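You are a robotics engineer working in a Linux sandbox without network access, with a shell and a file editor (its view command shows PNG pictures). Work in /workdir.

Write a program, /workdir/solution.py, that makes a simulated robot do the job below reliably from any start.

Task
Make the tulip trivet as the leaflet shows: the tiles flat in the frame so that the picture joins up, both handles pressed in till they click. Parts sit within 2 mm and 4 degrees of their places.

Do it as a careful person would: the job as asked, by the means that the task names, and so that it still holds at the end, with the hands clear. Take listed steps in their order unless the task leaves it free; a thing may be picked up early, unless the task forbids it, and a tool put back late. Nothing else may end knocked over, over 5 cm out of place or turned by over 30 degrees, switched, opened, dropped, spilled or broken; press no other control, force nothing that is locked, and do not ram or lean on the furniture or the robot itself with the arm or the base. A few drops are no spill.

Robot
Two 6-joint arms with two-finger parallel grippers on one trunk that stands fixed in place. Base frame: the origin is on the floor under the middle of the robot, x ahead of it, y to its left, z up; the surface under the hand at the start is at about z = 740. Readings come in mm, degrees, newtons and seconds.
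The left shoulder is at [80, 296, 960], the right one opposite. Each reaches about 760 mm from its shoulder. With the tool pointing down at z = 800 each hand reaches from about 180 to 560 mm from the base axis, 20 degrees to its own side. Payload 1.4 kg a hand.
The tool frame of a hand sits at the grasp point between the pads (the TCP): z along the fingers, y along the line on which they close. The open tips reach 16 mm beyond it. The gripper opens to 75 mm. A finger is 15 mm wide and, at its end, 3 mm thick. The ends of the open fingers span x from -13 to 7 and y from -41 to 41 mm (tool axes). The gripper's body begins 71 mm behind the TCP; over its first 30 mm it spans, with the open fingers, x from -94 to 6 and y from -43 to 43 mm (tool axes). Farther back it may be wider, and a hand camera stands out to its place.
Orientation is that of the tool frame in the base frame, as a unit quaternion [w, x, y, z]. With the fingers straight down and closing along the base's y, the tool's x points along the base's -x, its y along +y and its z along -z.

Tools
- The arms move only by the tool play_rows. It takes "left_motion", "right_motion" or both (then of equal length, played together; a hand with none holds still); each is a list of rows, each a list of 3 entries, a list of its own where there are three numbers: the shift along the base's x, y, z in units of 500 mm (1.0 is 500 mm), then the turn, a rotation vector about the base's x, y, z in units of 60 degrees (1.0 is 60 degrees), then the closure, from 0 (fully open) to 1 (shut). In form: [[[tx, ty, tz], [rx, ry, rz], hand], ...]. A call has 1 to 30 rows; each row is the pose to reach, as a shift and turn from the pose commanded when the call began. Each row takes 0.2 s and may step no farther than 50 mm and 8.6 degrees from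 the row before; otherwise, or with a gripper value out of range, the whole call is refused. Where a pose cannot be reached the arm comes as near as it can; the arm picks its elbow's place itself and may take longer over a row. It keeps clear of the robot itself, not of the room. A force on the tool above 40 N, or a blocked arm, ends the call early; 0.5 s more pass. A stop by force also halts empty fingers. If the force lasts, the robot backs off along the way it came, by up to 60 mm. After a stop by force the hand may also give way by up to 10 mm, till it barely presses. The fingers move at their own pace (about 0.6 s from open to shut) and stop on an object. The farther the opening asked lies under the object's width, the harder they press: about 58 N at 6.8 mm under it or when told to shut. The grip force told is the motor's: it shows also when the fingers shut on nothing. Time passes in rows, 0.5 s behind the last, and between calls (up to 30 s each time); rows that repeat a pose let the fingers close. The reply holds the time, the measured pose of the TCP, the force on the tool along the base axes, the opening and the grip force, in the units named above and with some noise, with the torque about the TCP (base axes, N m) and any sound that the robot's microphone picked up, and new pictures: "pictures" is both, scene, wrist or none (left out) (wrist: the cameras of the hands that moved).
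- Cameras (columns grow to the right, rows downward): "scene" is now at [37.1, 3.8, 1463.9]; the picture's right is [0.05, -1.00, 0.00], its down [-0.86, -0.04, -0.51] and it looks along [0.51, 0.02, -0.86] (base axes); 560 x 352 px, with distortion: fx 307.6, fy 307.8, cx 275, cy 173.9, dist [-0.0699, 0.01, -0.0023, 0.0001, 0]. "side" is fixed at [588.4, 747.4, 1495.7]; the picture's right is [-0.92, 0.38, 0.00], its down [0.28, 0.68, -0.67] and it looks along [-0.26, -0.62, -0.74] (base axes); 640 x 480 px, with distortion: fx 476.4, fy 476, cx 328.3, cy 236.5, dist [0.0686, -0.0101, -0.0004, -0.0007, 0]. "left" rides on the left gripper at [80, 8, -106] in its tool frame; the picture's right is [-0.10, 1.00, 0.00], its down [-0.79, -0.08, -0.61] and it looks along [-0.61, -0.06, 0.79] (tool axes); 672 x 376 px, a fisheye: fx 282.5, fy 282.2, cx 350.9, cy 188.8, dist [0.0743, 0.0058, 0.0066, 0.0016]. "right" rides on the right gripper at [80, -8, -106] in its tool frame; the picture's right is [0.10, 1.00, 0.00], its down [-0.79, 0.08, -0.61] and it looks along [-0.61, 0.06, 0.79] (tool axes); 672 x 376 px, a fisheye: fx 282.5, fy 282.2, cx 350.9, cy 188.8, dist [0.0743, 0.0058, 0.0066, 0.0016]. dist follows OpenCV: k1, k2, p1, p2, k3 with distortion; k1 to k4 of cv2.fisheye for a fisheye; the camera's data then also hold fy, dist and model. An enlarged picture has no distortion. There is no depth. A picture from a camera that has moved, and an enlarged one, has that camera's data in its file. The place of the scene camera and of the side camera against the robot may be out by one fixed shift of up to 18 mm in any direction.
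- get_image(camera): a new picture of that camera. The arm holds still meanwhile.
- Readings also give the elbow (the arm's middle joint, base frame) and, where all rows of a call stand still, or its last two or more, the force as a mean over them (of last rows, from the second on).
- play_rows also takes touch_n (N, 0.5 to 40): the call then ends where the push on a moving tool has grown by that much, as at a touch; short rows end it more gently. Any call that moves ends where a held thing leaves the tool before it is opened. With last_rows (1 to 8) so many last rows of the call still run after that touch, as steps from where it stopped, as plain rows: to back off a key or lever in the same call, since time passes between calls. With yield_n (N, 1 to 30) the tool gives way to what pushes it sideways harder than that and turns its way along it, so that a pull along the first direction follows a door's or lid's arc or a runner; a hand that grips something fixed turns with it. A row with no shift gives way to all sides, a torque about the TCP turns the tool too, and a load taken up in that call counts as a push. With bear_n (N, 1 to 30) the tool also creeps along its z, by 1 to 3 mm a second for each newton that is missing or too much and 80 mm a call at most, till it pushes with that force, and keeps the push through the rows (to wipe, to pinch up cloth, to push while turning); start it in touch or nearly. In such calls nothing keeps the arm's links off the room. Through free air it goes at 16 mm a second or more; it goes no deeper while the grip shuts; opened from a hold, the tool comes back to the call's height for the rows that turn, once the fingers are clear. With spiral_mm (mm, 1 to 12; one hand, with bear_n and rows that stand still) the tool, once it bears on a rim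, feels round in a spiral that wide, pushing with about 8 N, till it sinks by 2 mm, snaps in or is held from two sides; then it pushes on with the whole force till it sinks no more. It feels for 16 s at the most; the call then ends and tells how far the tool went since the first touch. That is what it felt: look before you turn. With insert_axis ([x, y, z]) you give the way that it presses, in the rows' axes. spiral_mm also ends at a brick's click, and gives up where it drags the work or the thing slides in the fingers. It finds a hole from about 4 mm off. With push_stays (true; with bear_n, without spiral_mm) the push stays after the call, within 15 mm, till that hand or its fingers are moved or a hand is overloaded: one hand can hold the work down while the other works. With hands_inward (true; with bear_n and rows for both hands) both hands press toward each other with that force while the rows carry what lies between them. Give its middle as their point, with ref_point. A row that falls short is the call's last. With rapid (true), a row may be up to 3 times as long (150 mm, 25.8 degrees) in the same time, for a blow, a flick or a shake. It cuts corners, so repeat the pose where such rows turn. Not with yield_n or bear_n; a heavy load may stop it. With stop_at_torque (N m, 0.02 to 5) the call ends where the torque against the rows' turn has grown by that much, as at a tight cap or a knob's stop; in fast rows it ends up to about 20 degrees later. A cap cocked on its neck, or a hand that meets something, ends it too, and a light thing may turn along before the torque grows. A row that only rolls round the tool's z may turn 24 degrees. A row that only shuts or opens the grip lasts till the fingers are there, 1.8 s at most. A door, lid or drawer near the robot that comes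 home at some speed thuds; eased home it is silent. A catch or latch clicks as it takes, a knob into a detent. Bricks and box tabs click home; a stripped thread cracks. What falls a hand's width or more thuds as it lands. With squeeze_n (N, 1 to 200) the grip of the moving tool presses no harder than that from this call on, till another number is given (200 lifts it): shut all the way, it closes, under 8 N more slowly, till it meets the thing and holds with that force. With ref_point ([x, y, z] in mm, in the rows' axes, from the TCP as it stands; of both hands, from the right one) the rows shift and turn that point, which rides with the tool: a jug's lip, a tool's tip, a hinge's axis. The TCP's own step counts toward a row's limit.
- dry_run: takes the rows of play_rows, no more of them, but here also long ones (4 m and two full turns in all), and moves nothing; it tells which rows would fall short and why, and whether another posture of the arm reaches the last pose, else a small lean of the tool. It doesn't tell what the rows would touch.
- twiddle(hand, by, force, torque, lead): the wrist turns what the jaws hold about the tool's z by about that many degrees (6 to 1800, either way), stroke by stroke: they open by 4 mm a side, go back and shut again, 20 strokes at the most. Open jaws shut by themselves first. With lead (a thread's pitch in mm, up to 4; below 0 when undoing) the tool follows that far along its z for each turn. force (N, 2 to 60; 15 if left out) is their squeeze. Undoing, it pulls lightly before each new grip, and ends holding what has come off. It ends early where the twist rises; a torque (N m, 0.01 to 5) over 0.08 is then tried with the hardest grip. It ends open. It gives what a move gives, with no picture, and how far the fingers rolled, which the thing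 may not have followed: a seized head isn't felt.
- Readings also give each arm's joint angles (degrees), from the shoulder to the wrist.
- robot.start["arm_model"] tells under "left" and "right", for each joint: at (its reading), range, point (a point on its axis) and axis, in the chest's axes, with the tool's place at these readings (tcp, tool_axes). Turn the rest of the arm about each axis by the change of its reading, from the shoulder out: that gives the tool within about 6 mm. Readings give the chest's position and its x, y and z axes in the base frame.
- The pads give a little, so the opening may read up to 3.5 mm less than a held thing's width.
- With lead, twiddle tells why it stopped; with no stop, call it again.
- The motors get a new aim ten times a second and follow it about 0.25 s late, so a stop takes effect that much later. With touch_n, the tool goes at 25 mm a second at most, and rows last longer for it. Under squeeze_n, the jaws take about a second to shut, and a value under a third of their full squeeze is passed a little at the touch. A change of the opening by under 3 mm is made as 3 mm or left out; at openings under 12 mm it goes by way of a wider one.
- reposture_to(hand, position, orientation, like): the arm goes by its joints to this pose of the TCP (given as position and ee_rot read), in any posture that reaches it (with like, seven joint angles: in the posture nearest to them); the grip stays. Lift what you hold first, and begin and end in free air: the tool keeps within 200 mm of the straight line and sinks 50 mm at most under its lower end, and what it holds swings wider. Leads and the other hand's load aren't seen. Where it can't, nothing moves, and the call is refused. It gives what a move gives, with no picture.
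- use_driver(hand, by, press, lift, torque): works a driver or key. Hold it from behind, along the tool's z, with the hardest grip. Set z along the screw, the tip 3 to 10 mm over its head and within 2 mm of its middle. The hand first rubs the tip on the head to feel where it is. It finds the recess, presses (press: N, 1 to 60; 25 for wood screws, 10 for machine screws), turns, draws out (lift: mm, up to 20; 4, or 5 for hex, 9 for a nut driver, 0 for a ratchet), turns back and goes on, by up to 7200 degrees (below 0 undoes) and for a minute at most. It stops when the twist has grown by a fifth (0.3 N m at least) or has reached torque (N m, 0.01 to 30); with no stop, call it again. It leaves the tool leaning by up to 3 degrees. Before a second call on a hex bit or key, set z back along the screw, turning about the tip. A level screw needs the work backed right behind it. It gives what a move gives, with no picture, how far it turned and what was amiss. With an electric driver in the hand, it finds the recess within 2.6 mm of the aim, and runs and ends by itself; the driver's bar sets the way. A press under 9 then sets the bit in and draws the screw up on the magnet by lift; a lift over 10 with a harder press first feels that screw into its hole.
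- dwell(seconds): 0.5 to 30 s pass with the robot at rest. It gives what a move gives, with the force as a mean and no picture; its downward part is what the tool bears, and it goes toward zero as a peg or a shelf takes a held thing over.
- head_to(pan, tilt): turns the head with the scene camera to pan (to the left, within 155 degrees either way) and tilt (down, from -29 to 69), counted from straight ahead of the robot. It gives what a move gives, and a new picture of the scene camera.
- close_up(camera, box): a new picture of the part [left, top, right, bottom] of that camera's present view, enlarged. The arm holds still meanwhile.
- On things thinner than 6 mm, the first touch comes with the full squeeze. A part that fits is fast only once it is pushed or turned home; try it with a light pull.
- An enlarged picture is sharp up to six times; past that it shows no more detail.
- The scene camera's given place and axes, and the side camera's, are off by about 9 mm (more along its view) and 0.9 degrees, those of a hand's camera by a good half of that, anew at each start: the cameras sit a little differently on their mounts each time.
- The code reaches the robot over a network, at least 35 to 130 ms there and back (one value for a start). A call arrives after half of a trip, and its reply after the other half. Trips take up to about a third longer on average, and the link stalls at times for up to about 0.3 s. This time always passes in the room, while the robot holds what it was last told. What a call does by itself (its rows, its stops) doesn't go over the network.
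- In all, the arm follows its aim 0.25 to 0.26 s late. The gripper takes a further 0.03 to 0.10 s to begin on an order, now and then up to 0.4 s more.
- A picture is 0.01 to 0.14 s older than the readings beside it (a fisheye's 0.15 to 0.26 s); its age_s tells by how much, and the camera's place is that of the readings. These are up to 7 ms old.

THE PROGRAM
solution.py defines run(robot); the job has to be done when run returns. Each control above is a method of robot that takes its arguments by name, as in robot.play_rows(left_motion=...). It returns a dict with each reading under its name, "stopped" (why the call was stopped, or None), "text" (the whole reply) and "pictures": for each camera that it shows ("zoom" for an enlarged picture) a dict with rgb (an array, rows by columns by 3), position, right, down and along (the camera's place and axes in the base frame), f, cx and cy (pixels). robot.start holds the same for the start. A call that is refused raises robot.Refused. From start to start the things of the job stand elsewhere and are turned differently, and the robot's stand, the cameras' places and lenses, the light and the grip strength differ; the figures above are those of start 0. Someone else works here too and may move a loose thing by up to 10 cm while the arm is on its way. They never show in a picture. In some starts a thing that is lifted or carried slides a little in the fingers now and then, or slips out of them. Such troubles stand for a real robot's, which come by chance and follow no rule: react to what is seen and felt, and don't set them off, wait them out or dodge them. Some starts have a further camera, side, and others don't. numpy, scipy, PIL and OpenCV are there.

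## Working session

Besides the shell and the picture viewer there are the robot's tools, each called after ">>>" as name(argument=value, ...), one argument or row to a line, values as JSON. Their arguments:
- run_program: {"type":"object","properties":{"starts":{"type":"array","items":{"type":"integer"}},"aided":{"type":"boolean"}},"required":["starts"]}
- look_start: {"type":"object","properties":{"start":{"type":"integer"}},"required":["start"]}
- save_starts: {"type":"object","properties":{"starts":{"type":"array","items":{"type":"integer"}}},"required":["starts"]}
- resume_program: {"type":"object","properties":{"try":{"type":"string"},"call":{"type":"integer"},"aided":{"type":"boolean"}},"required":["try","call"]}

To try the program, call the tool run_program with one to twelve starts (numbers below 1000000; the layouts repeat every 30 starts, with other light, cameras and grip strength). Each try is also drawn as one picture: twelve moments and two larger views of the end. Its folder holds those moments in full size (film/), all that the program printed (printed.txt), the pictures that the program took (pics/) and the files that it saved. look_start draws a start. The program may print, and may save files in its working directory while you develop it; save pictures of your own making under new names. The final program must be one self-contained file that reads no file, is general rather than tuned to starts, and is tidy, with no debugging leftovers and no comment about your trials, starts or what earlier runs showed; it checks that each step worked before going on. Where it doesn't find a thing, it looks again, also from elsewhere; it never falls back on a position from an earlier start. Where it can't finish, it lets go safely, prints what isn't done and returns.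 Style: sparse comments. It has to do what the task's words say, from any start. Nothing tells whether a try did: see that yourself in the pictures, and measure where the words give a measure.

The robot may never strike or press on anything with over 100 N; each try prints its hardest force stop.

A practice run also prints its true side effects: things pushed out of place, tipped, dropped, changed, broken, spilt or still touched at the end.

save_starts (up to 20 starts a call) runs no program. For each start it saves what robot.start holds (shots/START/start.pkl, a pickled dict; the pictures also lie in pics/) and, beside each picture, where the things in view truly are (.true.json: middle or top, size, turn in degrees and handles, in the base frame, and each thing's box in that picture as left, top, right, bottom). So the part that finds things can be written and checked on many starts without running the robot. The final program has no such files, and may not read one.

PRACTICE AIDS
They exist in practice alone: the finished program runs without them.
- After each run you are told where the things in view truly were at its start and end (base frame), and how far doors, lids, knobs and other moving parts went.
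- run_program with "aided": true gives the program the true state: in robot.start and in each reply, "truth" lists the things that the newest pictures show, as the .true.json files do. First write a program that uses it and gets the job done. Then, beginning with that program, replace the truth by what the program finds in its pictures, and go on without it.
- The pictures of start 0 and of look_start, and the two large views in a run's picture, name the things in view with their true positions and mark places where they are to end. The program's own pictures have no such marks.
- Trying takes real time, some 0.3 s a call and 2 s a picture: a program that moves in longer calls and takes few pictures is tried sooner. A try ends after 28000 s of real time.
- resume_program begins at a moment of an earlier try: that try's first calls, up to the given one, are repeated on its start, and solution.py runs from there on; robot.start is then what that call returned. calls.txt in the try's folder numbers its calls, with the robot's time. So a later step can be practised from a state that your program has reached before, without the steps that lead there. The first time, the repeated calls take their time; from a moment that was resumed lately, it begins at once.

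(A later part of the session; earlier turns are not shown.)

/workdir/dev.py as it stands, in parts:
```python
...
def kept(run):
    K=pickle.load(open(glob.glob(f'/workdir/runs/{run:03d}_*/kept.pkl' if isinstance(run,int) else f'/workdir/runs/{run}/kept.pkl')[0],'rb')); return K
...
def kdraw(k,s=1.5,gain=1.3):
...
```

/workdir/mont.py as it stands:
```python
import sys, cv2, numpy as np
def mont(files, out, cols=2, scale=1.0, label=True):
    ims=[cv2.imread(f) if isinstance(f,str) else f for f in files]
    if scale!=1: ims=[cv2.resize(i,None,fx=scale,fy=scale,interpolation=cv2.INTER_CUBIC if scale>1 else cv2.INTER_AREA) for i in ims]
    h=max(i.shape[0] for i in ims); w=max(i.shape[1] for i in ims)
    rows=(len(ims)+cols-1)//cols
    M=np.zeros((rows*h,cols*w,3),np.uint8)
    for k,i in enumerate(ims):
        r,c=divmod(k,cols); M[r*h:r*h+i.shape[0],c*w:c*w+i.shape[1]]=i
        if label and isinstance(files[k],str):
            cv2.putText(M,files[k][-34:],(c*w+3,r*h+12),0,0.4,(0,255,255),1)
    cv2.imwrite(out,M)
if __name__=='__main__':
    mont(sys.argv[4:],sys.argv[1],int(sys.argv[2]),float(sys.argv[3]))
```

```bash
cd /workdir && sed -n '/^ 93 /,/^104 /p' runs/023_start4/log.txt | cut -c1-200; sed -n '/^ 84 /,/^ 95 /p' runs/023_start2/log.txt | cut -c1-200; python3 - <<'E'
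exec(open('dev.py').read())
ims=[]
for r,idx in (('023_start4',(49,51)),('023_start2',(45,47))):
    K=kept(r)
    for i in idx: ims.append(kdraw(K[i],1.0)); print(K[i]['T'][:3,3])
mont(ims,'v/a.png',2)
E
```

```text
 93  46   kit left 0.73 [-0.53 0.56 -3.9] [0.40 -0.47 0.10] [0.13 0.36 0.54 0.07 0.25 0.04]
 93  48   spot purple tulip 0.96 [0.21 -0.26 -0.18] [-0.13 -0.07 -0.03]
 94  48   go left [0.31 -0.91 -0.12] [0.03 0.03 -0.22] [-0.08 -0.42 -0.31 0.14 0.10 0.23]
 96  48 plan purple tulip right 1.42 67.00 lean 20.00 [0.00 0.00 -2.64] False
100  48   go right [2.52 1.77 1.55] [0.15 -0.64 -0.13] [0.04 -0.55 -0.24 -0.32 -0.44 -0.19]
101  48   kit right 0.99 [-0.53 -1.06 -1.02] [-0.51 -0.33 -0.09] [0.40 1.37 0.62 0.20 0.71 0.07]
101  50   spot purple tulip 0.98 [0.13 1.11 0.79] [0.18 0.75 0.05]
101  50 plan purple tulip right 0.46 67.00 lean 20.69 [0.00 0.00 -2.64] False
102  50   go right [1.85 0.97 1.51] [0.21 -0.41 0.03] [0.02 -0.56 -0.07 -0.25 -0.27 -0.12]
103  50   kit right 0.94 [-0.29 -1.00 -0.71] [-0.07 -0.12 -0.01] [0.04 0.38 0.23 0.06 0.17 0.05]
103  52   spot purple tulip 0.15 [13.2 -7.4 10.0] [0.58 -18.8 -14.2]
103  52 setback: the purple tulip is not where it was
111  52 survey {'purple': ([-224.0, 129.0, 8.0], 4), 'one-le': ([79.0, 186.0, 10.0], 0), 'stem': ([46.0, -211.0, 8.0], 0), 'two-le': ([112.0, -381.0, 8.0], 19), 'first ': ([-47.0, -247.0, 5.0], 97), '
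111  52 plan purple tulip right 2.90 67.00 lean 4.22 [0.00 0.00 -4.6] False
113  52   go right [0.14 0.64 -2.54] [-0.01 -0.31 -0.13] [0.03 -0.50 -0.02 -0.20 -0.19 -0.15]
114  52   kit right 0.95 [-2.08 -1.11 0.79] [-0.52 0.11 0.07] [1.02 1.75 1.34 0.24 0.17 0.31]
114  54   spot purple tulip 0.98 [2.03 1.27 -8.2] [0.65 -3.9 -0.62]
114  54 plan purple tulip right 2.52 67.00 lean 0.61 [0.00 0.00 -4.6] False
115  54   go right [-0.18 -1.49 -0.06] [-0.25 0.10 -0.11] [-0.00 -0.56 -0.13 0.03 -0.08 -0.05]
116  54   kit right 0.95 [-3.4 0.53 3.7] [-0.36 0.85 -0.28] [1.43 2.78 1.24 0.34 0.18 0.58]
116  56   spot purple tulip 0.97 [-0.20 0.80 0.62] [-0.46 0.25 -0.16]
116  56   at grip [-0.21 -2.35 -0.25] [0.01 0.16 0.02]
117  56   go right [0.18 -0.45 -0.88] [-0.05 0.01 0.17] [0.02 -0.53 -0.20 -0.04 -0.07 -0.03]
118  56   kit right 0.94 [-3.7 0.01 4.0] [0.10 0.50 -0.20] [1.44 2.68 1.26 0.34 0.18 0.56]
118  58   spot purple tulip 0.97 [-0.13 -0.29 -0.03] [-0.13 0.14 0.03]
118  58   at grip [0.04 0.00 -0.31] [0.17 -0.12 0.07]
119  58   gripped 53.30 20.60
121  58   go right [-0.29 -0.06 -0.81] [-0.04 -0.18 0.23] [0.03 -0.56 -0.24 0.01 -0.07 -0.11]
122  58   kit right 0.96 [-0.00 -1.39 0.89] [0.40 0.17 -0.13] [0.13 0.16 0.11 0.09 0.11 0.07]
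122  60   spot purple tulip 0.97 [-0.38 -0.16 0.92] [-0.17 -0.22 0.20]
123  60   go right [-0.78 0.41 -1.60] [-0.33 0.14 0.05] [0.02 -0.50 -0.42 0.19 -0.03 -0.19]
124  60   go right [-0.39 0.21 0.70] [-0.08 0.07 -0.11] [-0.05 -0.60 -0.35 0.13 0.08 -0.14]
125  60   kit right 0.98 [-0.09 -0.14 0.05] [0.14 -0.21 -0.03] [0.11 0.15 0.10 0.08 0.10 0.06]
125  62   spot purple tulip 0.97 [-0.01 0.03 0.03] [0.03 0.07 -0.04]
125  62   at hover [-0.39 0.19 0.74] [0.01 0.01 -0.16] [21.4 57.1 63.5 59.8 1.96 -109.1]
128  62   kit right 0.99 [-0.40 -0.00 -1.40] [-0.11 -0.02 0.14] [0.20 0.27 0.15 0.11 0.13 0.05]
128  64   spot purple tulip 0.98 [-0.29 0.22 -0.05] [0.03 -0.07 0.09]
128  64 seat purple tulip right 0 [-0.39 0.19 0.74] -> [-0.29 0.22 -0.05] [0.03 -0.07 0.09] True
128  64 plan stem right 1.32 67.00 lean 10.00 [0.00 0.00 -3.6] False
129  64   go right [1.58 -0.00 2.63] [0.41 -0.64 -0.14] [-0.08 -0.58 -0.33 0.04 0.10 -0.07]
130  64   kit right 0.94 [0.83 -0.49 2.01] [0.59 0.03 -0.19] [1.31 1.58 0.91 0.15 0.63 0.09]
130  66   spot stem 0.98 [-0.76 0.15 0.92] [-0.07 0.67 -0.04]
130  66 plan stem right 0.51 67.00 lean 10.08 [0.00 0.00 -3.6] False
131  66   go right [0.76 0.16 1.32] [0.19 -0.32 0.21] [-0.02 -0.37 -0.48 0.26 -0.04 -0.07]
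132  66   kit right 0.93 [0.25 0.00 0.41] [0.18 0.04 0.05] [2.27 4.0 1.87 0.14 1.34 0.12]
132  68   spot stem 0.97 [0.15 0.20 0.31] [0.05 -0.10 0.06]
132  68   at grip [0.80 -0.09 1.37] [0.24 -0.20 0.16]
133  68   go right [0.91 -0.19 0.08] [-0.10 -0.05 0.08] [0.00 -0.26 -0.57 0.39 -0.10 -0.18]
134  68   kit right 0.94 [-0.42 0.00 -0.22] [0.15 0.10 -0.01] [2.27 4.0 1.88 0.14 1.34 0.12]
134  70   spot stem 0.97 [0.14 0.00 -0.01] [-0.03 0.01 0.08]
134  70   at grip [0.37 -0.21 -0.03] [-0.04 -0.02 0.01]
135  70   gripped 53.30 20.80
137  70   go right [-1.41 0.04 -1.64] [-0.07 0.39 -0.29] [0.00 -0.32 -0.44 0.34 -0.05 -0.21]
138  70   kit right 0.86 [1.63 -0.13 0.74] [-0.02 -0.33 0.12] [0.07 0.12 0.07 0.04 0.06 0.05]
138  72   spot stem 0.90 [0.33 -0.65 -0.44] [-0.00 0.15 0.23]
139  72   go right [-1.87 -1.33 -3.5] [-0.44 0.56 0.02] [-0.01 -0.42 -0.42 0.26 -0.10 -0.07]
140  72   go right [-0.18 -0.12 -1.72] [-0.09 0.23 0.05] [-0.02 -0.61 -0.38 0.13 -0.09 -0.08]
141  72   kit right 0.80 [-0.12 0.37 -0.40] [-0.05 -0.03 -0.18] [0.06 0.11 0.07 0.04 0.06 0.05]
141  74   spot stem 0.91 [-0.02 -0.01 0.03] [0.01 -0.02 0.03]
141  74   at hover [-0.36 0.12 -2.05] [-0.10 0.20 -0.05] [34.6 55.7 65.6 50.8 -3.7 -32.0]
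144  74   kit right 0.86 [-1.17 0.10 -2.63] [-0.19 -0.08 0.08] [0.08 0.11 0.08 0.03 0.06 0.04]
144  76   spot stem 0.96 [0.65 -0.52 -0.42] [-0.07 0.21 0.12]
144  76 seat stem right 0 [-0.36 0.12 -2.05] -> [0.65 -0.52 -0.42] [-0.07 0.21 0.12] True
144  76 plan two-leaf right 6.33 67.00 lean 35.39 [-0.00 -16.0 -1.81] False
145  76   go right [-1.45 1.06 -0.87] [0.17 0.39 0.09] [-0.01 -0.76 -0.27 0.08 -0.11 -0.10]
146  76   kit right 0.93 [-0.81 -1.77 3.4] [0.11 -0.60 -0.12] [0.39 0.52 0.32 0.05 0.15 0.05]
146  78   spot two-leaf 0.97 [2.58 -2.15 -3.6] [-0.45 0.35 -0.50]
146  78 plan two-leaf right 9.66 67.00 lean 21.44 [0.00 0.00 -1.15] True
147  78   go right [3.1 0.80 5.2] [-0.29 -0.74 0.24] [-0.03 -0.79 -0.29 -0.06 -0.12 -0.12]
148  78   go right [-0.56 0.67 0.20] [0.25 -0.18 -0.15] [-0.10 -0.65 -0.13 -0.03 -0.06 -0.16]
149  78   kit right 1.00 [0.48 -0.10 0.24] [0.06 -0.05 -0.13] [1.49 2.50 3.2 1.65 1.11 0.78]
149  80   spot two-leaf 0.94 [-0.10 0.22 0.01] [-0.10 0.05 0.34]
149  80 plan two-leaf right 8.68 67.00 lean 21.51 [0.00 0.00 -1.15] True
150  80   go right [-0.37 -0.20 0.54] [0.17 0.03 0.06] [-0.09 -0.43 -0.53 0.19 -0.15 -0.08]
151  80   kit right 1.00 [0.16 -0.52 0.61] [0.15 0.04 -0.28] [1.45 2.65 2.62 1.62 0.86 0.88]
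151  81   at grip [-0.17 -0.37 1.20] [0.28 0.06 -0.08]
152  81   go right [-0.78 -0.27 -1.26] [0.01 0.08 -0.01] [-0.06 -0.39 -0.56 0.17 -0.23 -0.13]
153  81   go right [1.63 0.65 1.90] [0.14 -0.13 0.03] [-0.05 -0.37 -0.72 0.27 -0.23 -0.14]
154  81   go right [-0.38 -1.46 0.03] [0.01 0.09 -0.01] [-0.06 -0.48 -0.31 0.02 -0.29 -0.12]
155  81   kit right 1.00 [-0.04 -0.20 0.19] [0.09 0.03 -0.14] [1.45 2.66 2.61 1.61 0.87 0.88]
155  82   at grip [-0.30 -1.55 0.16] [0.03 0.08 -0.05]
156  82   gripped 53.30 21.30
158  82   go right [-0.60 -2.35 -0.97] [-0.74 0.16 -0.15] [0.00 -0.50 -0.26 -0.03 -0.30 -0.18]
159  82   kit right 0.90 [-1.29 -0.30 -3.3] [-1.12 0.09 -0.45] [1.05 1.29 0.69 0.12 0.27 0.32]
160  83   go right [0.09 -0.77 -0.29] [-0.18 0.18 -0.18] [-0.01 -0.49 -0.22 -0.36 -0.16 -0.21]
162  83 plan two-leaf left 1.28 67.00 lean 10.00 [0.00 0.00 -3.6] False
166  83   go left [0.54 0.57 0.58] [-0.07 -0.30 0.18] [-0.06 -0.48 -0.22 0.10 0.09 0.30]
167  83   kit left 0.94 [0.40 3.5 2.29] [-0.34 0.97 -0.17] [0.60 1.21 1.13 0.42 0.29 0.40]
167  85   spot two-leaf 0.98 [0.86 -1.51 1.27] [-0.25 0.88 0.49]
167  85 plan two-leaf left 0.32 67.00 lean 9.37 [0.00 0.00 -3.6] False
168  85   go left [1.27 -0.09 0.41] [-0.03 -0.17 -0.16] [-0.09 -0.36 -0.33 0.20 0.04 0.25]
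169  85   kit left 0.92 [-1.70 0.63 4.1] [0.41 1.43 0.60] [1.10 1.48 1.14 0.47 0.25 0.67]
169  87   spot two-leaf 0.97 [-0.40 0.07 0.92] [-0.15 0.32 -0.15]
169  87   at grip [1.65 0.83 0.81] [0.01 0.08 -0.01]
170  87   gripped 53.30 20.70
172  87   go left [-2.42 0.98 -1.91] [0.26 0.54 0.25] [-0.12 -0.36 -0.28 0.22 0.00 0.35]
173  87   kit left 0.85 [2.01 1.21 0.96] [0.14 -0.26 0.13] [0.07 0.09 0.10 0.03 0.06 0.04]
173  89   spot two-leaf 0.93 [0.60 -0.84 -0.35] [-0.43 -0.27 -0.02]
174  89   go left [0.09 -0.20 -0.83] [0.11 0.15 0.03] [-0.11 -0.43 -0.35 0.11 0.02 0.23]
175  89   kit left 0.86 [0.10 0.30 0.42] [-0.05 -0.10 0.04] [0.06 0.10 0.10 0.03 0.06 0.04]
175  91   spot two-leaf 0.93 [0.05 0.00 -0.05] [-0.09 -0.04 -0.05]
175  91   at hover [0.19 0.04 -0.50] [-0.02 0.05 0.01] [-32.7 53.1 69.7 49.1 4.2 35.0]
178  91   kit left 0.86 [-0.89 -0.22 -2.59] [0.21 0.06 -0.07] [0.09 0.11 0.11 0.04 0.06 0.04]
178  93   spot two-leaf 0.96 [-0.77 0.28 1.05] [0.22 0.60 0.08]
178  93 seat two-leaf left 0 [0.19 0.04 -0.50] -> [-0.77 0.28 1.05] [0.22 0.60 0.08] True
178  93 plan one-leaf left 4.06 67.00 lean 10.43 [0.00 0.00 -3.6] True
179  93   go left [0.99 -0.38 0.19] [-0.14 -0.40 -0.04] [-0.10 -0.55 -0.19 -0.00 0.01 0.22]
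180  93   kit left 0.96 [-1.03 1.76 3.4] [-0.42 -0.29 -0.04] [0.31 0.14 0.48 0.18 0.15 0.12]
180  95   spot one-leaf 0.98 [0.08 -0.15 -0.47] [-0.22 0.58 0.12]
180  95 plan one-leaf left 3.15 67.00 lean 9.85 [0.00 0.00 -3.6] True
181  95   go left [-2.32 0.52 -1.02] [0.06 0.49 0.01] [-0.10 -0.42 -0.43 0.27 0.03 0.23]
182  95   kit left 0.92 [0.29 -0.04 1.37] [-0.34 -0.28 -0.06] [0.22 0.15 0.22 0.20 0.22 0.20]
182  97   spot one-leaf 0.94 [-0.71 0.10 0.69] [-0.23 -0.20 -0.30]
182  97   at grip [-1.26 0.37 -0.59] [-0.02 0.56 0.28]
183  97   gripped 53.30 21.40
185  97   go left [0.77 -1.16 0.74] [-0.11 -0.07 -0.03] [-0.11 -0.41 -0.56 0.19 0.05 0.23]
186  97   kit left 0.77 [-0.86 0.21 -1.13] [0.37 -0.59 -0.07] [0.09 0.20 0.30 0.05 0.13 0.04]
186  99   spot one-leaf 0.84 [0.14 -0.32 -0.27] [-0.32 -0.09 0.04]
187  99   go left [-0.06 0.43 -0.23] [0.16 0.12 -0.14] [-0.09 -0.41 -0.45 0.15 0.07 0.22]
189  99 plan one-leaf right 1.02 67.00 lean 10.00 [0.00 0.00 -3.6] False
193  99   go right [2.56 2.61 1.78] [0.87 -0.35 0.07] [0.02 -0.49 -0.18 -0.50 -0.14 -0.16]
194  99   kit right 0.97 [0.92 0.88 -2.50] [-0.81 -0.54 -0.16] [0.23 0.84 0.56 0.22 0.16 0.18]
194 101   spot one-leaf 0.98 [-0.47 -1.02 2.19] [-0.53 0.07 0.14]
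194 101 plan one-leaf right 0.05 67.00 lean 9.50 [0.00 0.00 -3.6] False
195 101   go right [-0.14 1.24 0.57] [0.05 0.03 0.10] [0.08 -0.40 -0.17 -0.23 -0.24 -0.23]
196 101   kit right 0.90 [-0.48 0.03 0.36] [0.08 0.30 0.03] [0.38 0.84 0.60 0.20 0.20 0.25]
196 103   spot one-leaf 0.97 [0.06 0.44 -0.08] [0.10 0.35 0.06]
196 103   at grip [-0.45 0.91 0.49] [-0.03 -0.22 0.02]
197 103   gripped 53.30 20.70
199 103   go right [-0.47 -0.53 -1.16] [0.13 -0.21 0.03] [0.04 -0.45 -0.02 -0.32 -0.26 -0.23]
200 103   kit right 0.86 [0.31 0.34 0.01] [-0.07 -0.35 0.02] [0.07 0.08 0.09 0.02 0.06 0.04]
200 105   spot one-leaf 0.92 [0.59 0.70 -0.59] [0.29 -0.09 0.36]
201 105   go right [1.44 -0.26 -0.95] [0.04 -0.17 0.04] [0.06 -0.34 -0.34 -0.02 -0.27 -0.26]
202 105   go right [-0.93 -0.96 -1.26] [-0.21 0.28 0.13] [0.10 -0.41 -0.30 0.09 -0.26 -0.31]
203 105   go right [-0.24 0.14 0.06] [0.06 -0.18 -0.19] [0.11 -0.47 -0.31 0.02 -0.25 -0.38]
204 105   kit right 0.85 [0.03 0.14 -0.02] [0.11 0.07 -0.06] [0.07 0.08 0.09 0.02 0.06 0.04]
204 107   spot one-leaf 0.92 [0.02 -0.00 -0.02] [0.00 -0.03 -0.02]
204 107   at hover [-0.18 0.27 0.02] [0.16 -0.15 -0.27] [28.7 48.1 78.8 44.8 -3.3 -26.4]
207 107   kit right 0.84 [-0.58 0.01 -1.19] [-0.14 -0.11 0.19] [0.10 0.09 0.10 0.03 0.06 0.04]
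207 109   spot one-leaf 0.96 [-0.07 0.07 0.34] [-0.22 0.56 -0.25]
207 109 seat one-leaf right 0 [-0.18 0.27 0.02] -> [-0.07 0.07 0.34] [-0.22 0.56 -0.25] True
207 109 plan first handle right 5.47 24.00 lean 0.00 [32.0 -3.3 -17.5] False
208 109   go right [1.91 0.81 1.17] [-0.07 -0.33 -0.05] [0.09 -0.39 -0.45 0.16 -0.23 -0.29]
209 109   kit right 1.00 [0.24 1.32 1.18] [0.14 -0.31 -0.16] [0.12 0.15 0.16 0.03 0.09 0.03]
210 111   spot 1 first handle 0.95 False [0.28 -0.30 -0.63] [-0.40 -0.17 -0.37]
210 111 plan first handle right 4.56 24.00 lean 0.00 [32.0 -3.3 -17.5] False
211 111   go right [1.30 0.34 -0.57] [0.01 -0.03 -0.21] [0.05 -0.38 -0.31 0.14 -0.18 -0.23]
212 111   kit right 0.92 [-0.20 -0.21 0.07] [-0.07 -0.03 -0.00] [0.10 0.15 0.12 0.03 0.10 0.03]
213 113   spot 1 first handle 0.99 False [0.08 0.16 -0.25] [0.02 -0.03 0.13]
213 113   at grip [1.12 0.06 -0.26] [-0.07 -0.03 -0.34]
214 113   gripped 6.70 54.50
216 113   kit right 1.00 [-0.01 0.20 -1.43] [-0.01 -0.22 -0.02] [0.10 0.13 0.14 0.03 0.10 0.03]
217 115   spot 1 first handle 0.99 False [2.02 0.85 4.7] [-11.7 1.09 2.31]
218 115   go right [-2.56 -2.09 -1.99] [-0.85 0.25 -0.02] [0.05 -0.50 -0.16 0.11 -0.18 -0.15]
219 115   kit right 1.00 [0.81 0.61 -1.99] [-0.85 -0.68 -0.72] [0.30 1.30 0.40 0.14 0.16 0.38]
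220 117   spot 1 first handle 0.83 False [-0.08 -0.05 0.27] [-0.18 -0.24 -0.16]
222 117   go left [1.66 0.19 -0.06] [0.21 -0.41 0.35] [-0.10 -0.46 -0.40 0.05 0.05 0.29]
223 117   kit left 0.99 [0.11 2.17 2.68] [-0.46 0.28 -0.44] [1.31 3.2 1.11 0.28 0.34 0.31]
224 119   spot 1 first handle 0.97 True [-0.28 0.36 -0.31] [-0.37 -0.74 -0.63]
224 119   at meeting [-3.4 -2.31 -33.7] [0.46 0.21 0.82] 22.03
226 119   kit left 1.00 [1.18 1.49 0.09] [-0.03 0.03 0.33] [2.26 3.5 1.40 0.43 0.45 0.56]
227 121   spot 1 first handle 0.99 True [-0.78 -0.49 0.92] [0.07 -0.13 -0.08]
227 121   at meeting [-1.21 -0.03 -0.41] [-0.25 0.64 0.25] 11.98
228 121   gripped 6.30 54.50
231 121   kit right 1.00 [-2.61 2.26 -0.15] [-0.29 -0.64 0.19] [0.29 0.79 0.43 0.11 0.15 0.19]
232 123   spot 1 first handle 0.86 False [1.10 -1.34 -0.70] [-0.69 1.03 0.16]
233 123   kit left 0.89 [1.31 0.64 -0.18] [-0.10 0.22 -0.02] [1.24 2.91 1.02 0.14 0.25 0.21]
234 125   spot 1 first handle 0.98 True [-0.57 0.22 -0.02] [0.80 -0.43 -0.15]
236 125   go left [-1.99 -0.32 -0.42] [0.14 0.39 -0.02] [-0.11 -0.39 -0.46 0.28 -0.10 0.16]
237 125   kit left 0.82 [1.59 0.13 -0.21] [0.20 0.15 -0.02] [0.15 0.08 0.15 0.03 0.08 0.05]
239 126   go right [1.89 1.06 1.86] [0.23 -0.40 0.12] [-0.04 -0.45 -0.23 -0.21 0.01 -0.18]
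240 126   kit right 0.93 [0.15 0.20 1.63] [-0.22 -0.71 -0.07] [0.22 0.36 0.07 0.04 0.12 0.05]
241 127   kit left 0.76 [-0.87 -0.01 0.21] [-0.04 -0.15 0.03] [0.18 0.08 0.15 0.04 0.08 0.05]
243 130   spot 2 first handle 0.99 False [0.23 -0.13 -1.14] [0.26 -0.40 -0.44]
243 130   at hover [-1.04 0.43 4.5] [0.56 0.12 -0.48] [-25.8 45.7 75.0 45.8 5.2 27.7]
244 130   go left [1.37 -0.94 2.35] [-0.39 -0.48 -0.24] [-0.06 -0.41 -0.46 0.13 -0.10 0.11]
245 130   go left [0.56 -0.04 0.76] [-0.10 0.11 0.14] [-0.07 -0.26 -0.52 0.29 -0.02 0.20]
246 130   kit right 0.94 [-0.49 -0.40 -0.12] [-0.12 -0.27 0.08] [0.23 0.37 0.07 0.05 0.12 0.05]
247 131   kit left 0.80 [-0.21 0.24 0.16] [-0.06 -0.05 0.01] [0.17 0.08 0.16 0.04 0.08 0.05]
249 134   spot 2 first handle 0.98 False [0.28 0.04 -0.11] [-0.41 0.00 0.13]
249 134   at hover [0.67 0.16 0.79] [-0.57 0.09 0.27] [-25.6 46.0 75.3 44.9 4.7 28.1]
252 134   kit right 0.93 [-0.43 0.22 -0.07] [-0.01 -0.11 -0.06] [0.22 0.36 0.06 0.04 0.12 0.05]
253 135   kit left 0.76 [1.06 1.41 0.56] [-0.36 0.01 0.30] [0.14 0.07 0.16 0.03 0.08 0.05]
255 138   spot 2 first handle 0.89 False [0.10 -0.11 -0.26] [0.79 0.02 0.54]
255 138   inserted 0.00 [0.04 -0.20 1.10] [0.56 0.10 0.58]
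256 138   press 14 [-0.41 0.40 -0.29] [0.56 0.33 0.57] [0.00 0.20 11.6] 
< truncated lines 187-309 >
137  68   go right [1.23 1.20 1.46] [0.19 -0.24 -0.09] [0.05 -0.20 -0.51 0.05 0.18 -0.02]
138  68   go right [-2.21 -0.50 -1.39] [-0.09 0.61 0.16] [0.03 -0.18 -0.41 0.05 0.12 0.04]
139  68   kit right 0.90 [0.10 -0.17 0.16] [-0.12 -0.15 -0.01] [0.46 1.93 1.35 0.15 0.52 0.09]
139  70   spot stem 0.97 [0.23 -0.12 0.11] [0.03 0.09 0.05]
139  70   at grip [-2.28 -0.41 -1.63] [-0.17 0.50 0.10]
140  70   go right [-0.71 -0.50 -1.35] [0.18 0.03 0.05] [0.04 -0.27 -0.37 -0.17 0.12 -0.03]
141  70   go right [-0.30 -0.01 -3.1] [-0.08 0.27 -0.01] [0.08 -0.24 -0.56 -0.02 0.05 -0.09]
142  70   go right [0.48 0.09 0.14] [-0.06 -0.22 0.11] [0.07 -0.45 -0.44 -0.04 0.06 -0.08]
143  70   kit right 0.89 [-0.31 -0.89 0.80] [-0.00 -0.33 -0.09] [0.43 1.86 1.33 0.14 0.50 0.09]
143  72   spot stem 0.97 [0.04 0.35 -0.11] [0.06 -0.05 -0.02]
143  72   at grip [0.43 -0.25 0.26] [-0.12 -0.18 0.09]
144  72   gripped 53.40 20.90
146  72   go right [1.10 0.08 3.4] [0.25 -0.24 -0.12] [0.06 -0.39 -0.53 0.08 0.10 -0.11]
147  72   kit right 0.89 [0.36 -0.37 -0.85] [-0.01 -0.34 -0.07] [0.06 0.10 0.07 0.03 0.05 0.03]
147  74   spot stem 0.90 [0.28 -1.00 -0.59] [0.03 -0.06 0.42]
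148  74   go right [-0.54 0.52 -2.58] [0.06 -0.05 -0.02] [0.10 -0.24 -0.51 0.04 0.08 -0.10]
149  74   go right [-0.34 -0.07 0.11] [-0.05 0.07 -0.14] [0.06 -0.27 -0.69 0.27 0.07 -0.06]
150  74   kit right 0.85 [0.82 -0.43 -0.06] [0.05 0.21 0.31] [0.07 0.11 0.07 0.03 0.05 0.05]
150  76   spot stem 0.90 [0.02 0.00 -0.01] [0.02 -0.03 0.02]
150  76   at hover [0.30 -0.32 0.05] [-0.02 0.19 0.08] [35.3 55.7 64.4 52.0 -5.5 -33.9]
153  76   kit right 0.84 [-0.63 0.22 -1.59] [-0.08 0.04 0.02] [0.08 0.11 0.08 0.03 0.05 0.04]
153  78   spot stem 0.96 [0.45 -0.30 -0.50] [-0.12 -0.01 0.07]
153  78 seat stem right 0 [0.30 -0.32 0.05] -> [0.45 -0.30 -0.50] [-0.12 -0.01 0.07] True
153  78 plan two-leaf right 3.31 67.00 lean 20.29 [0.00 0.00 -2.64] False
155  78   go right [0.83 2.14 1.63] [-0.03 -0.05 -0.00] [0.06 -0.27 -0.67 0.22 0.08 0.00]
156  78   kit right 0.98 [-1.61 0.30 1.41] [0.60 -0.18 -0.10] [0.91 1.26 0.15 0.16 0.38 0.11]
156  80   spot two-leaf 0.98 [-0.05 1.83 1.05] [0.28 0.49 0.02]
156  80 plan two-leaf right 2.32 67.00 lean 20.09 [0.00 0.00 -2.64] False
157  80   go right [0.95 0.14 -0.01] [0.15 -0.26 0.02] [-0.05 -0.32 -0.44 0.01 0.08 0.12]
158  80   kit right 0.99 [-1.26 -0.98 0.17] [0.05 -0.39 -0.10] [0.81 0.10 0.11 0.07 0.36 0.10]
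158  82   spot two-leaf 0.96 [0.13 -0.89 -0.33] [-0.01 -0.04 0.04]
158  82   at grip [0.46 0.18 0.40] [0.24 -0.24 -0.06]
159  82   gripped 53.10 20.80
161  82   go right [-1.74 -3.6 -4.1] [-0.57 0.68 0.18] [-0.03 -0.29 -0.48 0.15 0.04 0.09]
162  82   go right [-0.17 0.10 1.34] [-0.08 -0.25 -0.07] [0.04 -0.44 -0.54 -0.04 0.01 -0.06]
163  82   kit right 0.89 [-0.16 0.74 1.44] [0.04 -0.62 0.29] [0.19 0.40 0.15 0.09 0.13 0.07]
163  84   spot two-leaf 0.95 [0.25 -0.00 0.12] [0.18 0.14 -0.08]
164  84   go right [0.97 1.19 1.46] [0.36 -0.30 -0.03] [0.00 -0.32 -0.65 0.02 0.11 -0.01]
165  84   go right [0.48 0.20 2.07] [0.04 -0.14 -0.01] [0.00 -0.23 -0.70 0.18 0.08 0.01]
166  84   go right [-0.11 0.01 -0.11] [-0.20 -0.07 0.01] [0.00 -0.16 -0.65 0.11 0.11 0.01]
167  84   kit right 0.93 [-0.55 -0.33 -1.80] [-0.19 -0.24 -0.10] [0.17 0.34 0.12 0.07 0.11 0.07]
167  86   spot two-leaf 0.95 [0.03 -0.10 0.08] [-0.16 0.00 0.08]
167  86   at hover [-0.39 -0.50 -1.49] [-0.50 -0.14 0.01] [39.7 57.8 61.2 48.0 15.3 49.7]
170  86   kit right 0.95 [-2.33 0.82 -2.58] [-0.22 -0.68 0.10] [0.21 0.27 0.13 0.06 0.13 0.05]
170  88   spot two-leaf 0.98 [0.06 -1.09 0.10] [0.22 -0.39 -0.18]
170  88 seat two-leaf right 0 [-0.39 -0.50 -1.49] -> [0.06 -1.09 0.10] [0.22 -0.39 -0.18] True
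170  88 plan one-leaf left 2.70 67.00 lean 20.87 [0.00 0.00 -2.64] False
174  88   go left [1.33 0.49 2.84] [0.16 -0.31 0.19] [0.07 -0.50 -0.26 0.11 -0.01 -0.06]
175  88   kit left 0.97 [0.43 -0.24 1.54] [-0.03 -0.05 -0.08] [0.12 0.14 0.14 0.03 0.07 0.03]
175  90   spot one-leaf 0.96 [-0.16 -0.14 -0.31] [0.29 0.53 0.26]
175  90 plan one-leaf left 1.73 67.00 lean 20.27 [0.00 0.00 -2.64] False
176  90   go left [1.12 0.38 1.64] [-0.01 -0.09 -0.02] [0.07 -0.41 -0.15 0.01 -0.12 -0.09]
177  90   kit left 0.91 [-0.30 0.45 0.55] [0.04 0.04 -0.01] [0.11 0.17 0.11 0.02 0.07 0.04]
177  92   spot one-leaf 0.90 [-0.20 0.38 0.35] [0.05 0.44 -0.17]
177  92   at grip [0.99 0.28 1.66] [-0.04 -0.51 0.12]
178  92   go left [0.19 0.65 -0.06] [-0.19 0.00 0.21] [0.03 -0.38 -0.04 -0.10 -0.11 -0.05]
179  92   kit left 0.93 [0.12 0.31 0.04] [-0.01 0.08 0.01] [0.10 0.17 0.10 0.02 0.07 0.04]
179  94   spot one-leaf 0.90 [0.16 -0.16 -0.14] [-0.11 0.06 -0.08]
179  94   at grip [0.11 0.97 0.06] [-0.09 -0.02 0.30]
180  94   gripped 53.20 21.10
182  94   go left [-1.02 0.86 -1.32] [0.30 0.15 -0.19] [-0.03 -0.36 -0.08 -0.05 -0.06 -0.10]
183  94   kit left 0.87 [-0.52 0.11 -0.38] [0.07 -0.33 0.18] [0.19 0.31 0.11 0.07 0.13 0.06]
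183  96   spot one-leaf 0.93 [0.82 -0.55 -0.25] [-0.42 -0.24 0.33]
184  96   go left [-0.43 0.53 -3.4] [0.25 0.14 -0.08] [-0.01 -0.41 -0.10 -0.13 -0.08 -0.03]
185  96   go left [-1.72 2.03 -1.43] [0.42 0.31 -0.03] [-0.00 -0.56 -0.10 -0.10 -0.11 0.01]
186  96   go left [-1.53 2.42 -4.5] [0.59 0.65 -0.01] [-0.00 -0.52 -0.28 -0.17 -0.15 0.03]
187  96   go left [-0.14 -0.65 0.31] [-0.05 -0.16 0.14] [-0.04 -0.77 -0.18 -0.38 -0.14 0.07]
188  96   kit left 0.81 [-0.95 0.17 -0.05] [0.05 -0.14 -0.17] [0.20 0.32 0.11 0.07 0.13 0.07]
188  98   spot one-leaf 0.93 [-0.01 0.25 0.14] [-0.10 -0.04 0.00]
188  98   at hover [-0.74 -0.31 0.46] [-0.10 -0.22 0.04] [-43.0 63.4 49.6 50.5 -15.0 -43.0]
191  98   kit left 0.83 [-0.29 -0.39 -2.52] [0.05 0.01 0.08] [0.22 0.25 0.11 0.06 0.12 0.05]
191 100   spot one-leaf 0.97 [-0.04 -0.13 -0.18] [-0.61 -0.42 -0.01]
191 100 seat one-leaf left 0 [-0.74 -0.31 0.46] -> [-0.04 -0.13 -0.18] [-0.61 -0.42 -0.01] True
191 100 plan first handle right 5.87 24.00 lean 0.00 [-32.0 -3.3 -17.5] False
194 100   go right [1.63 1.08 -1.44] [-0.15 -0.12 -0.00] [-0.03 -0.19 -0.60 0.06 0.19 0.02]
195 100   kit right 0.89 [-0.30 -0.49 1.23] [0.41 -0.51 -0.15] [0.29 0.18 0.37 0.10 0.11 0.09]
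196 102   spot 1 first handle 0.99 False [-0.94 -0.42 0.72] [-0.49 0.24 -0.47]
196 102 plan first handle right 4.91 24.00 lean 0.00 [-32.0 -3.3 -17.5] False
197 102   go right [1.23 -0.62 1.97] [-0.01 -0.28 -0.17] [-0.11 -0.32 -0.49 0.13 0.25 0.10]
198 102   kit right 0.97 [0.18 0.32 -0.52] [0.06 0.02 0.12] [0.22 0.14 0.53 0.15 0.12 0.10]
199 104   spot 1 first handle 1.00 False [0.39 0.17 -0.36] [0.24 -0.65 -0.07]
199 104   at grip [1.06 -0.47 2.47] [-0.27 0.39 -0.05]
200 104   go right [-1.82 -0.17 0.02] [-0.03 -0.07 -0.05] [-0.08 -0.24 -0.42 0.10 0.24 0.14]
201 104   go right [0.47 -0.57 -0.61] [-0.15 0.16 -0.05] [-0.06 -0.06 -0.77 0.29 0.25 0.14]
202 104   kit right 0.97 [0.12 -0.02 -0.41] [0.13 -0.03 0.03] [0.22 0.14 0.53 0.14 0.12 0.10]
203 106   spot 1 first handle 0.99 False [0.08 -0.04 0.03] [0.01 -0.04 0.00]
203 106   at grip [0.45 -0.51 -0.72] [-0.12 0.19 -0.06]
204 106   gripped 7.20 54.40
206 106   kit right 0.87 [0.05 0.44 -1.53] [-0.22 -0.11 0.06] [0.33 0.31 0.40 0.12 0.12 0.12]
207 108   spot 1 first handle 0.98 False [1.11 -1.71 0.77] [1.65 1.52 -1.44]
209 108   go right [-1.67 -2.44 -3.8] [-0.78 0.84 -0.05] [-0.06 -0.19 -0.59 0.19 0.32 0.16]
210 108   kit right 0.94 [-1.33 -0.50 -2.67] [-0.76 -0.05 -0.22] [0.32 0.55 0.26 0.09 0.17 0.21]
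211 110   spot 1 first handle 0.86 False [0.01 -0.45 -0.11] [-0.56 0.05 -0.57]
213 110   go left [2.03 0.77 0.74] [0.04 -0.66 0.00] [0.00 -0.70 -0.29 -0.26 -0.19 -0.01]
214 110   kit left 0.94 [2.11 -1.26 -1.34] [0.02 -0.49 -0.37] [0.55 0.76 0.71 0.11 0.14 0.18]
215 112   spot 1 first handle 0.95 True [1.70 0.03 -0.82] [0.02 0.17 0.13]
215 112   at meeting [-3.4 -1.53 -34.8] [0.43 -1.12 -0.68] 28.94
217 112   kit left 0.85 [2.06 -0.30 -0.42] [-0.01 0.06 0.75] [1.19 3.9 1.04 0.14 0.21 0.20]
218 114   spot 1 first handle 0.95 True [-1.27 -0.48 1.12] [-0.11 -0.10 -0.13]
218 114   at meeting [-3.8 -2.20 -1.31] [-0.48 -0.14 0.46] 6.94
220 114   kit left 0.94 [2.93 -0.31 -1.91] [0.13 -0.11 0.06] [0.99 3.9 0.91 0.13 0.19 0.19]
221 116   spot 1 first handle 0.98 True [0.37 -0.05 -0.11] [0.34 0.02 0.19]
221 116   at meeting [-0.79 -1.35 -1.25] [-0.57 0.20 -0.11] 8.57
222 116   gripped 6.10 54.20
225 116   kit right 0.93 [-1.97 1.83 -0.09] [-0.32 -0.40 0.18] [0.29 0.63 0.28 0.09 0.16 0.20]
226 118   spot 1 first handle 0.94 False [-0.68 0.85 -0.29] [-0.69 -0.10 1.12]
227 118   kit left 0.83 [0.34 -0.65 -0.63] [0.08 0.01 0.32] [0.95 2.93 0.77 0.10 0.22 0.17]
228 120   spot 1 first handle 0.95 True [0.44 -0.37 0.14] [-0.57 -0.23 -0.45]
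231 120   go left [1.32 -2.27 2.06] [-0.61 -0.31 0.16] [-0.06 -0.62 -0.26 -0.21 -0.26 0.11]
232 120   kit left 0.80 [0.85 0.30 0.36] [0.05 0.04 -0.12] [0.14 0.08 0.11 0.03 0.07 0.04]
234 121   go right [2.04 2.88 2.90] [0.66 -0.48 0.18] [-0.02 -0.28 -0.52 -0.26 0.29 0.17]
235 121   kit right 0.97 [-1.13 -0.34 1.10] [-0.33 -0.94 -0.01] [0.21 0.36 0.06 0.04 0.10 0.04]
236 122   kit left 0.84 [-0.71 0.12 -0.10] [-0.15 -0.10 0.04] [0.15 0.08 0.12 0.03 0.08 0.04]
238 125   spot 2 first handle 0.98 False [0.40 -0.36 -2.44] [1.65 -0.15 -0.22]
238 125   at hover [1.71 -1.50 5.7] [1.08 -0.37 -0.14] [-27.0 44.0 77.1 43.6 6.3 28.7]
239 125   go left [0.44 -1.54 1.03] [-0.00 -0.15 0.10] [-0.05 -0.56 -0.19 -0.13 -0.12 0.00]
240 125   go left [-0.56 0.11 -0.83] [-0.25 0.21 0.08] [0.02 -0.57 -0.06 -0.20 -0.17 -0.10]
241 125   kit right 0.99 [-0.58 0.43 -0.09] [-0.01 -0.30 0.10] [0.21 0.36 0.05 0.04 0.10 0.04]
242 126   kit left 0.82 [-0.19 -0.08 0.19] [-0.04 -0.10 0.04] [0.15 0.08 0.12 0.03 0.08 0.04]
244 129   spot 2 first handle 0.97 False [0.39 0.15 0.21] [-0.91 -0.03 0.31]
244 129   at hover [-0.32 0.12 -0.46] [-1.19 0.13 0.42] [-26.4 43.8 79.1 41.7 4.8 28.6]
247 129   kit right 0.99 [-0.37 -0.05 -0.14] [0.03 -0.12 0.03] [0.21 0.37 0.05 0.04 0.10 0.04]
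248 130   kit left 0.82 [1.35 1.27 1.28] [-0.28 -0.01 0.19] [0.13 0.08 0.12 0.03 0.07 0.04]
250 133   spot 2 first handle 0.82 False [-0.30 -2.60 0.57] [5.6 -0.15 -0.19]
250 133   inserted 0.00 [-0.21 -2.18 1.63] [4.8 0.05 -0.31]
251 133   press 14 [-0.65 -1.69 0.16] [4.8 0.28 -0.21] [1.80 -1.30 12.5] 
252 133   press 18 [-1.70 -0.78 -0.99] [4.9 0.52 -0.21] [-1.20 0.40 16.4] 
253 133   reply play_rows heard: snap
253 133   press 22 [-3.3 -0.36 -4.1] [5.0 0.97 -0.22] [1.60 -1.30 20.7] snap
254 133 PRESS first handle left 22 [1.60 -1.40 26.6] snap [-0.40 -2.39 -0.57]
258 133 plan second handle left 5.48 24.00 lean 20.00 [-27.9 -1.03 -2.79] False
259 133   go left [2.11 1.24 1.43] [0.18 -0.34 -0.01] [-0.02 -0.58 -0.13 -0.16 -0.04 -0.12]
260 133   kit left 0.83 [-0.11 -1.52 0.66] [-0.48 -0.14 -0.26] [0.39 0.51 0.98 0.14 0.27 0.10]
261 135   spot 1 second handle 0.89 False [0.34 1.04 -0.43] [2.41 -0.22 0.18]
261 135 plan second handle left 4.54 24.00 lean 20.00 [-27.9 -0.99 -2.75] False
262 135   go left [0.49 0.06 0.21] [0.44 0.05 0.08] [-0.06 -0.56 0.00 -0.18 -0.09 -0.07]
263 135   kit left 0.99 [-1.00 -0.90 0.67] [-0.12 0.05 0.04] [0.52 1.25 1.37 0.25 0.43 0.40]
264 137   spot 1 second handle 0.85 False [-0.43 0.84 -0.44] [1.86 -0.36 -0.33]
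264 137   at grip [0.21 -1.10 0.56] [-1.45 0.40 0.36]
265 137   gripped 6.50 53.30
267 137   kit left 0.94 [0.28 1.42 -1.45] [-0.21 0.31 0.11] [0.43 2.22 2.55 0.36 0.71 0.59]
268 139   spot 1 second handle 0.95 False [-1.47 0.25 0.66] [-2.16 -0.74 -3.3]
270 139   go left [-1.89 2.32 -1.94] [0.54 0.14 0.03] [0.04 -0.55 0.04 -0.17 -0.27 -0.21]
271 139   kit left 0.88 [0.48 2.25 -2.03] [0.37 -0.21 0.03] [0.30 0.52 0.65 0.06 0.33 0.12]
272 141   spot 1 second handle 1.00 False [1.04 -0.84 -0.52] [-0.56 -0.17 0.75]
274 141   go right [-0.37 -0.91 1.89] [0.28 0.01 0.04] [-0.05 -0.23 -0.40 -0.13 0.12 0.17]
275 141   kit right 0.96 [1.86 0.00 -3.5] [-0.01 -0.24 -0.03] [1.19 4.0 1.52 0.71 0.56 0.48]
276 143   spot 1 second handle 0.95 True [-1.43 0.59 1.64] [0.03 0.10 -0.09]
276 143   at meeting [-1.34 -0.57 -34.3] [0.13 -0.19 0.09] 23.57
278 143   kit right 0.94 [1.75 0.00 -3.6] [0.02 -0.86 0.23] [2.33 4.0 1.67 1.06 1.31 1.05]
279 145   spot 1 second handle 0.93 True [0.01 0.04 0.06] [0.16 -0.08 -0.01]
279 145   at meeting [-0.70 -0.32 -0.62] [-0.14 -0.33 0.25] 9.31
280 145   gripped 6.10 54.10
283 145   kit left 0.85 [-0.90 1.45 -1.51] [-0.32 -0.27 -0.40] [0.30 0.48 0.40 0.12 0.16 0.13]
284 147   spot 1 second handle 0.98 False [0.09 0.74 -0.59] [-0.70 0.15 -0.43]
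285 147   kit right 0.97 [1.09 1.40 -1.35] [0.20 -0.35 0.15] [0.81 1.26 0.90 0.11 0.17 0.12]
286 149   spot 1 second handle 0.97 True [0.06 -0.08 -0.14] [-0.13 0.36 -0.23]
288 149   go right [1.02 -0.32 0.17] [0.00 -0.10 0.05] [0.03 -0.14 -0.40 -0.31 -0.01 0.04]
289 149   kit right 0.82 [1.40 0.08 0.19] [0.03 -0.12 -0.05] [0.14 0.08 0.15 0.03 0.08 0.04]
291 150   go left [0.72 -1.42 2.86] [0.00 -0.49 -0.13] [0.05 -0.49 -0.14 -0.29 -0.39 -0.12]
292 150   kit left 0.90 [-1.56 0.44 1.96] [0.24 -0.52 0.05] [0.24 0.36 0.06 0.04 0.13 0.05]
293 151   kit right 0.81 [-1.00 -0.00 0.04] [0.09 -0.05 0.02] [0.17 0.08 0.16 0.03 0.10 0.05]
295 154   spot 2 second handle 0.98 False [-0.60 0.55 -1.86] [-0.23 -0.11 1.66]
295 154   at hover [0.23 0.60 4.3] [-0.28 -0.22 1.91] [22.0 42.4 80.7 42.7 -4.9 -19.5]
296 154   go right [0.45 -0.38 -2.75] [-0.05 0.02 0.09] [0.06 -0.18 -0.33 -0.31 -0.00 -0.01]
297 154   go right [0.51 0.50 1.45] [0.18 -0.33 0.12] [0.08 -0.30 -0.38 -0.15 -0.00 -0.07]
298 154   kit left 0.91 [-0.69 0.12 -0.14] [-0.08 -0.23 -0.02] [0.25 0.37 0.06 0.04 0.13 0.04]
299 155   kit right 0.81 [0.22 -0.29 0.04] [-0.00 -0.04 0.04] [0.17 0.07 0.15 0.03 0.09 0.05]
301 158   spot 2 second handle 0.96 False [0.41 -0.46 1.15] [-0.22 0.46 -1.35]
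301 158   at hover [1.15 -0.17 2.63] [-0.05 0.09 -1.21] [21.9 42.5 81.3 41.9 -4.9 -21.1]
302 158   go right [-0.42 -0.13 -1.16] [-0.21 0.20 0.04] [0.07 -0.18 -0.47 -0.03 -0.03 -0.10]
303 158   kit left 0.89 [-0.19 -0.19 0.04] [-0.06 -0.15 -0.02] [0.26 0.36 0.06 0.04 0.14 0.05]
304 159   kit right 0.80 [-0.18 0.11 -0.10] [-0.01 -0.12 0.05] [0.17 0.08 0.20 0.04 0.11 0.05]
306 162   spot 2 second handle 0.99 False [-0.07 0.22 0.03] [0.23 -0.11 0.31]
306 162   at hover [-0.66 0.14 -1.14] [0.01 0.04 0.40] [22.0 42.6 82.0 41.2 -4.7 -20.0]
309 162   kit left 0.91 [-0.42 -0.05 -0.03] [0.03 -0.15 0.13] [0.24 0.36 0.06 0.04 0.13 0.05]
310 163   kit right 0.79 [-0.33 1.82 0.77] [-0.01 -0.13 0.23] [0.14 0.06 0.16 0.03 0.09 0.05]
312 166   spot 2 second handle 0.97 False [0.01 -0.18 -0.06] [-0.11 -0.02 -0.24]
312 166   inserted 0.00 [-0.43 -0.65 1.09] [-0.12 -0.19 -0.35]
313 166   press 14 [-1.02 -1.04 -0.10] [-0.12 -0.19 -0.35] [-1.80 -1.10 12.0] 
314 166   reply play_rows heard: snap
314 166   press 18 [-1.31 -0.45 -1.60] [-0.14 -0.20 -0.24] [1.30 0.70 17.2] snap
315 166 PRESS second handle right 18 [-0.30 0.60 22.3] snap [6.4 0.09 -0.54]
325 166 survey {}
325 166 End: calls 325 real 696 cpu 38
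[-159.48   92.76   -3.  ]
[-159.35   93.87   -2.21]
[-158.76   95.67   -3.  ]
[-158.15   96.79   -2.01]
```

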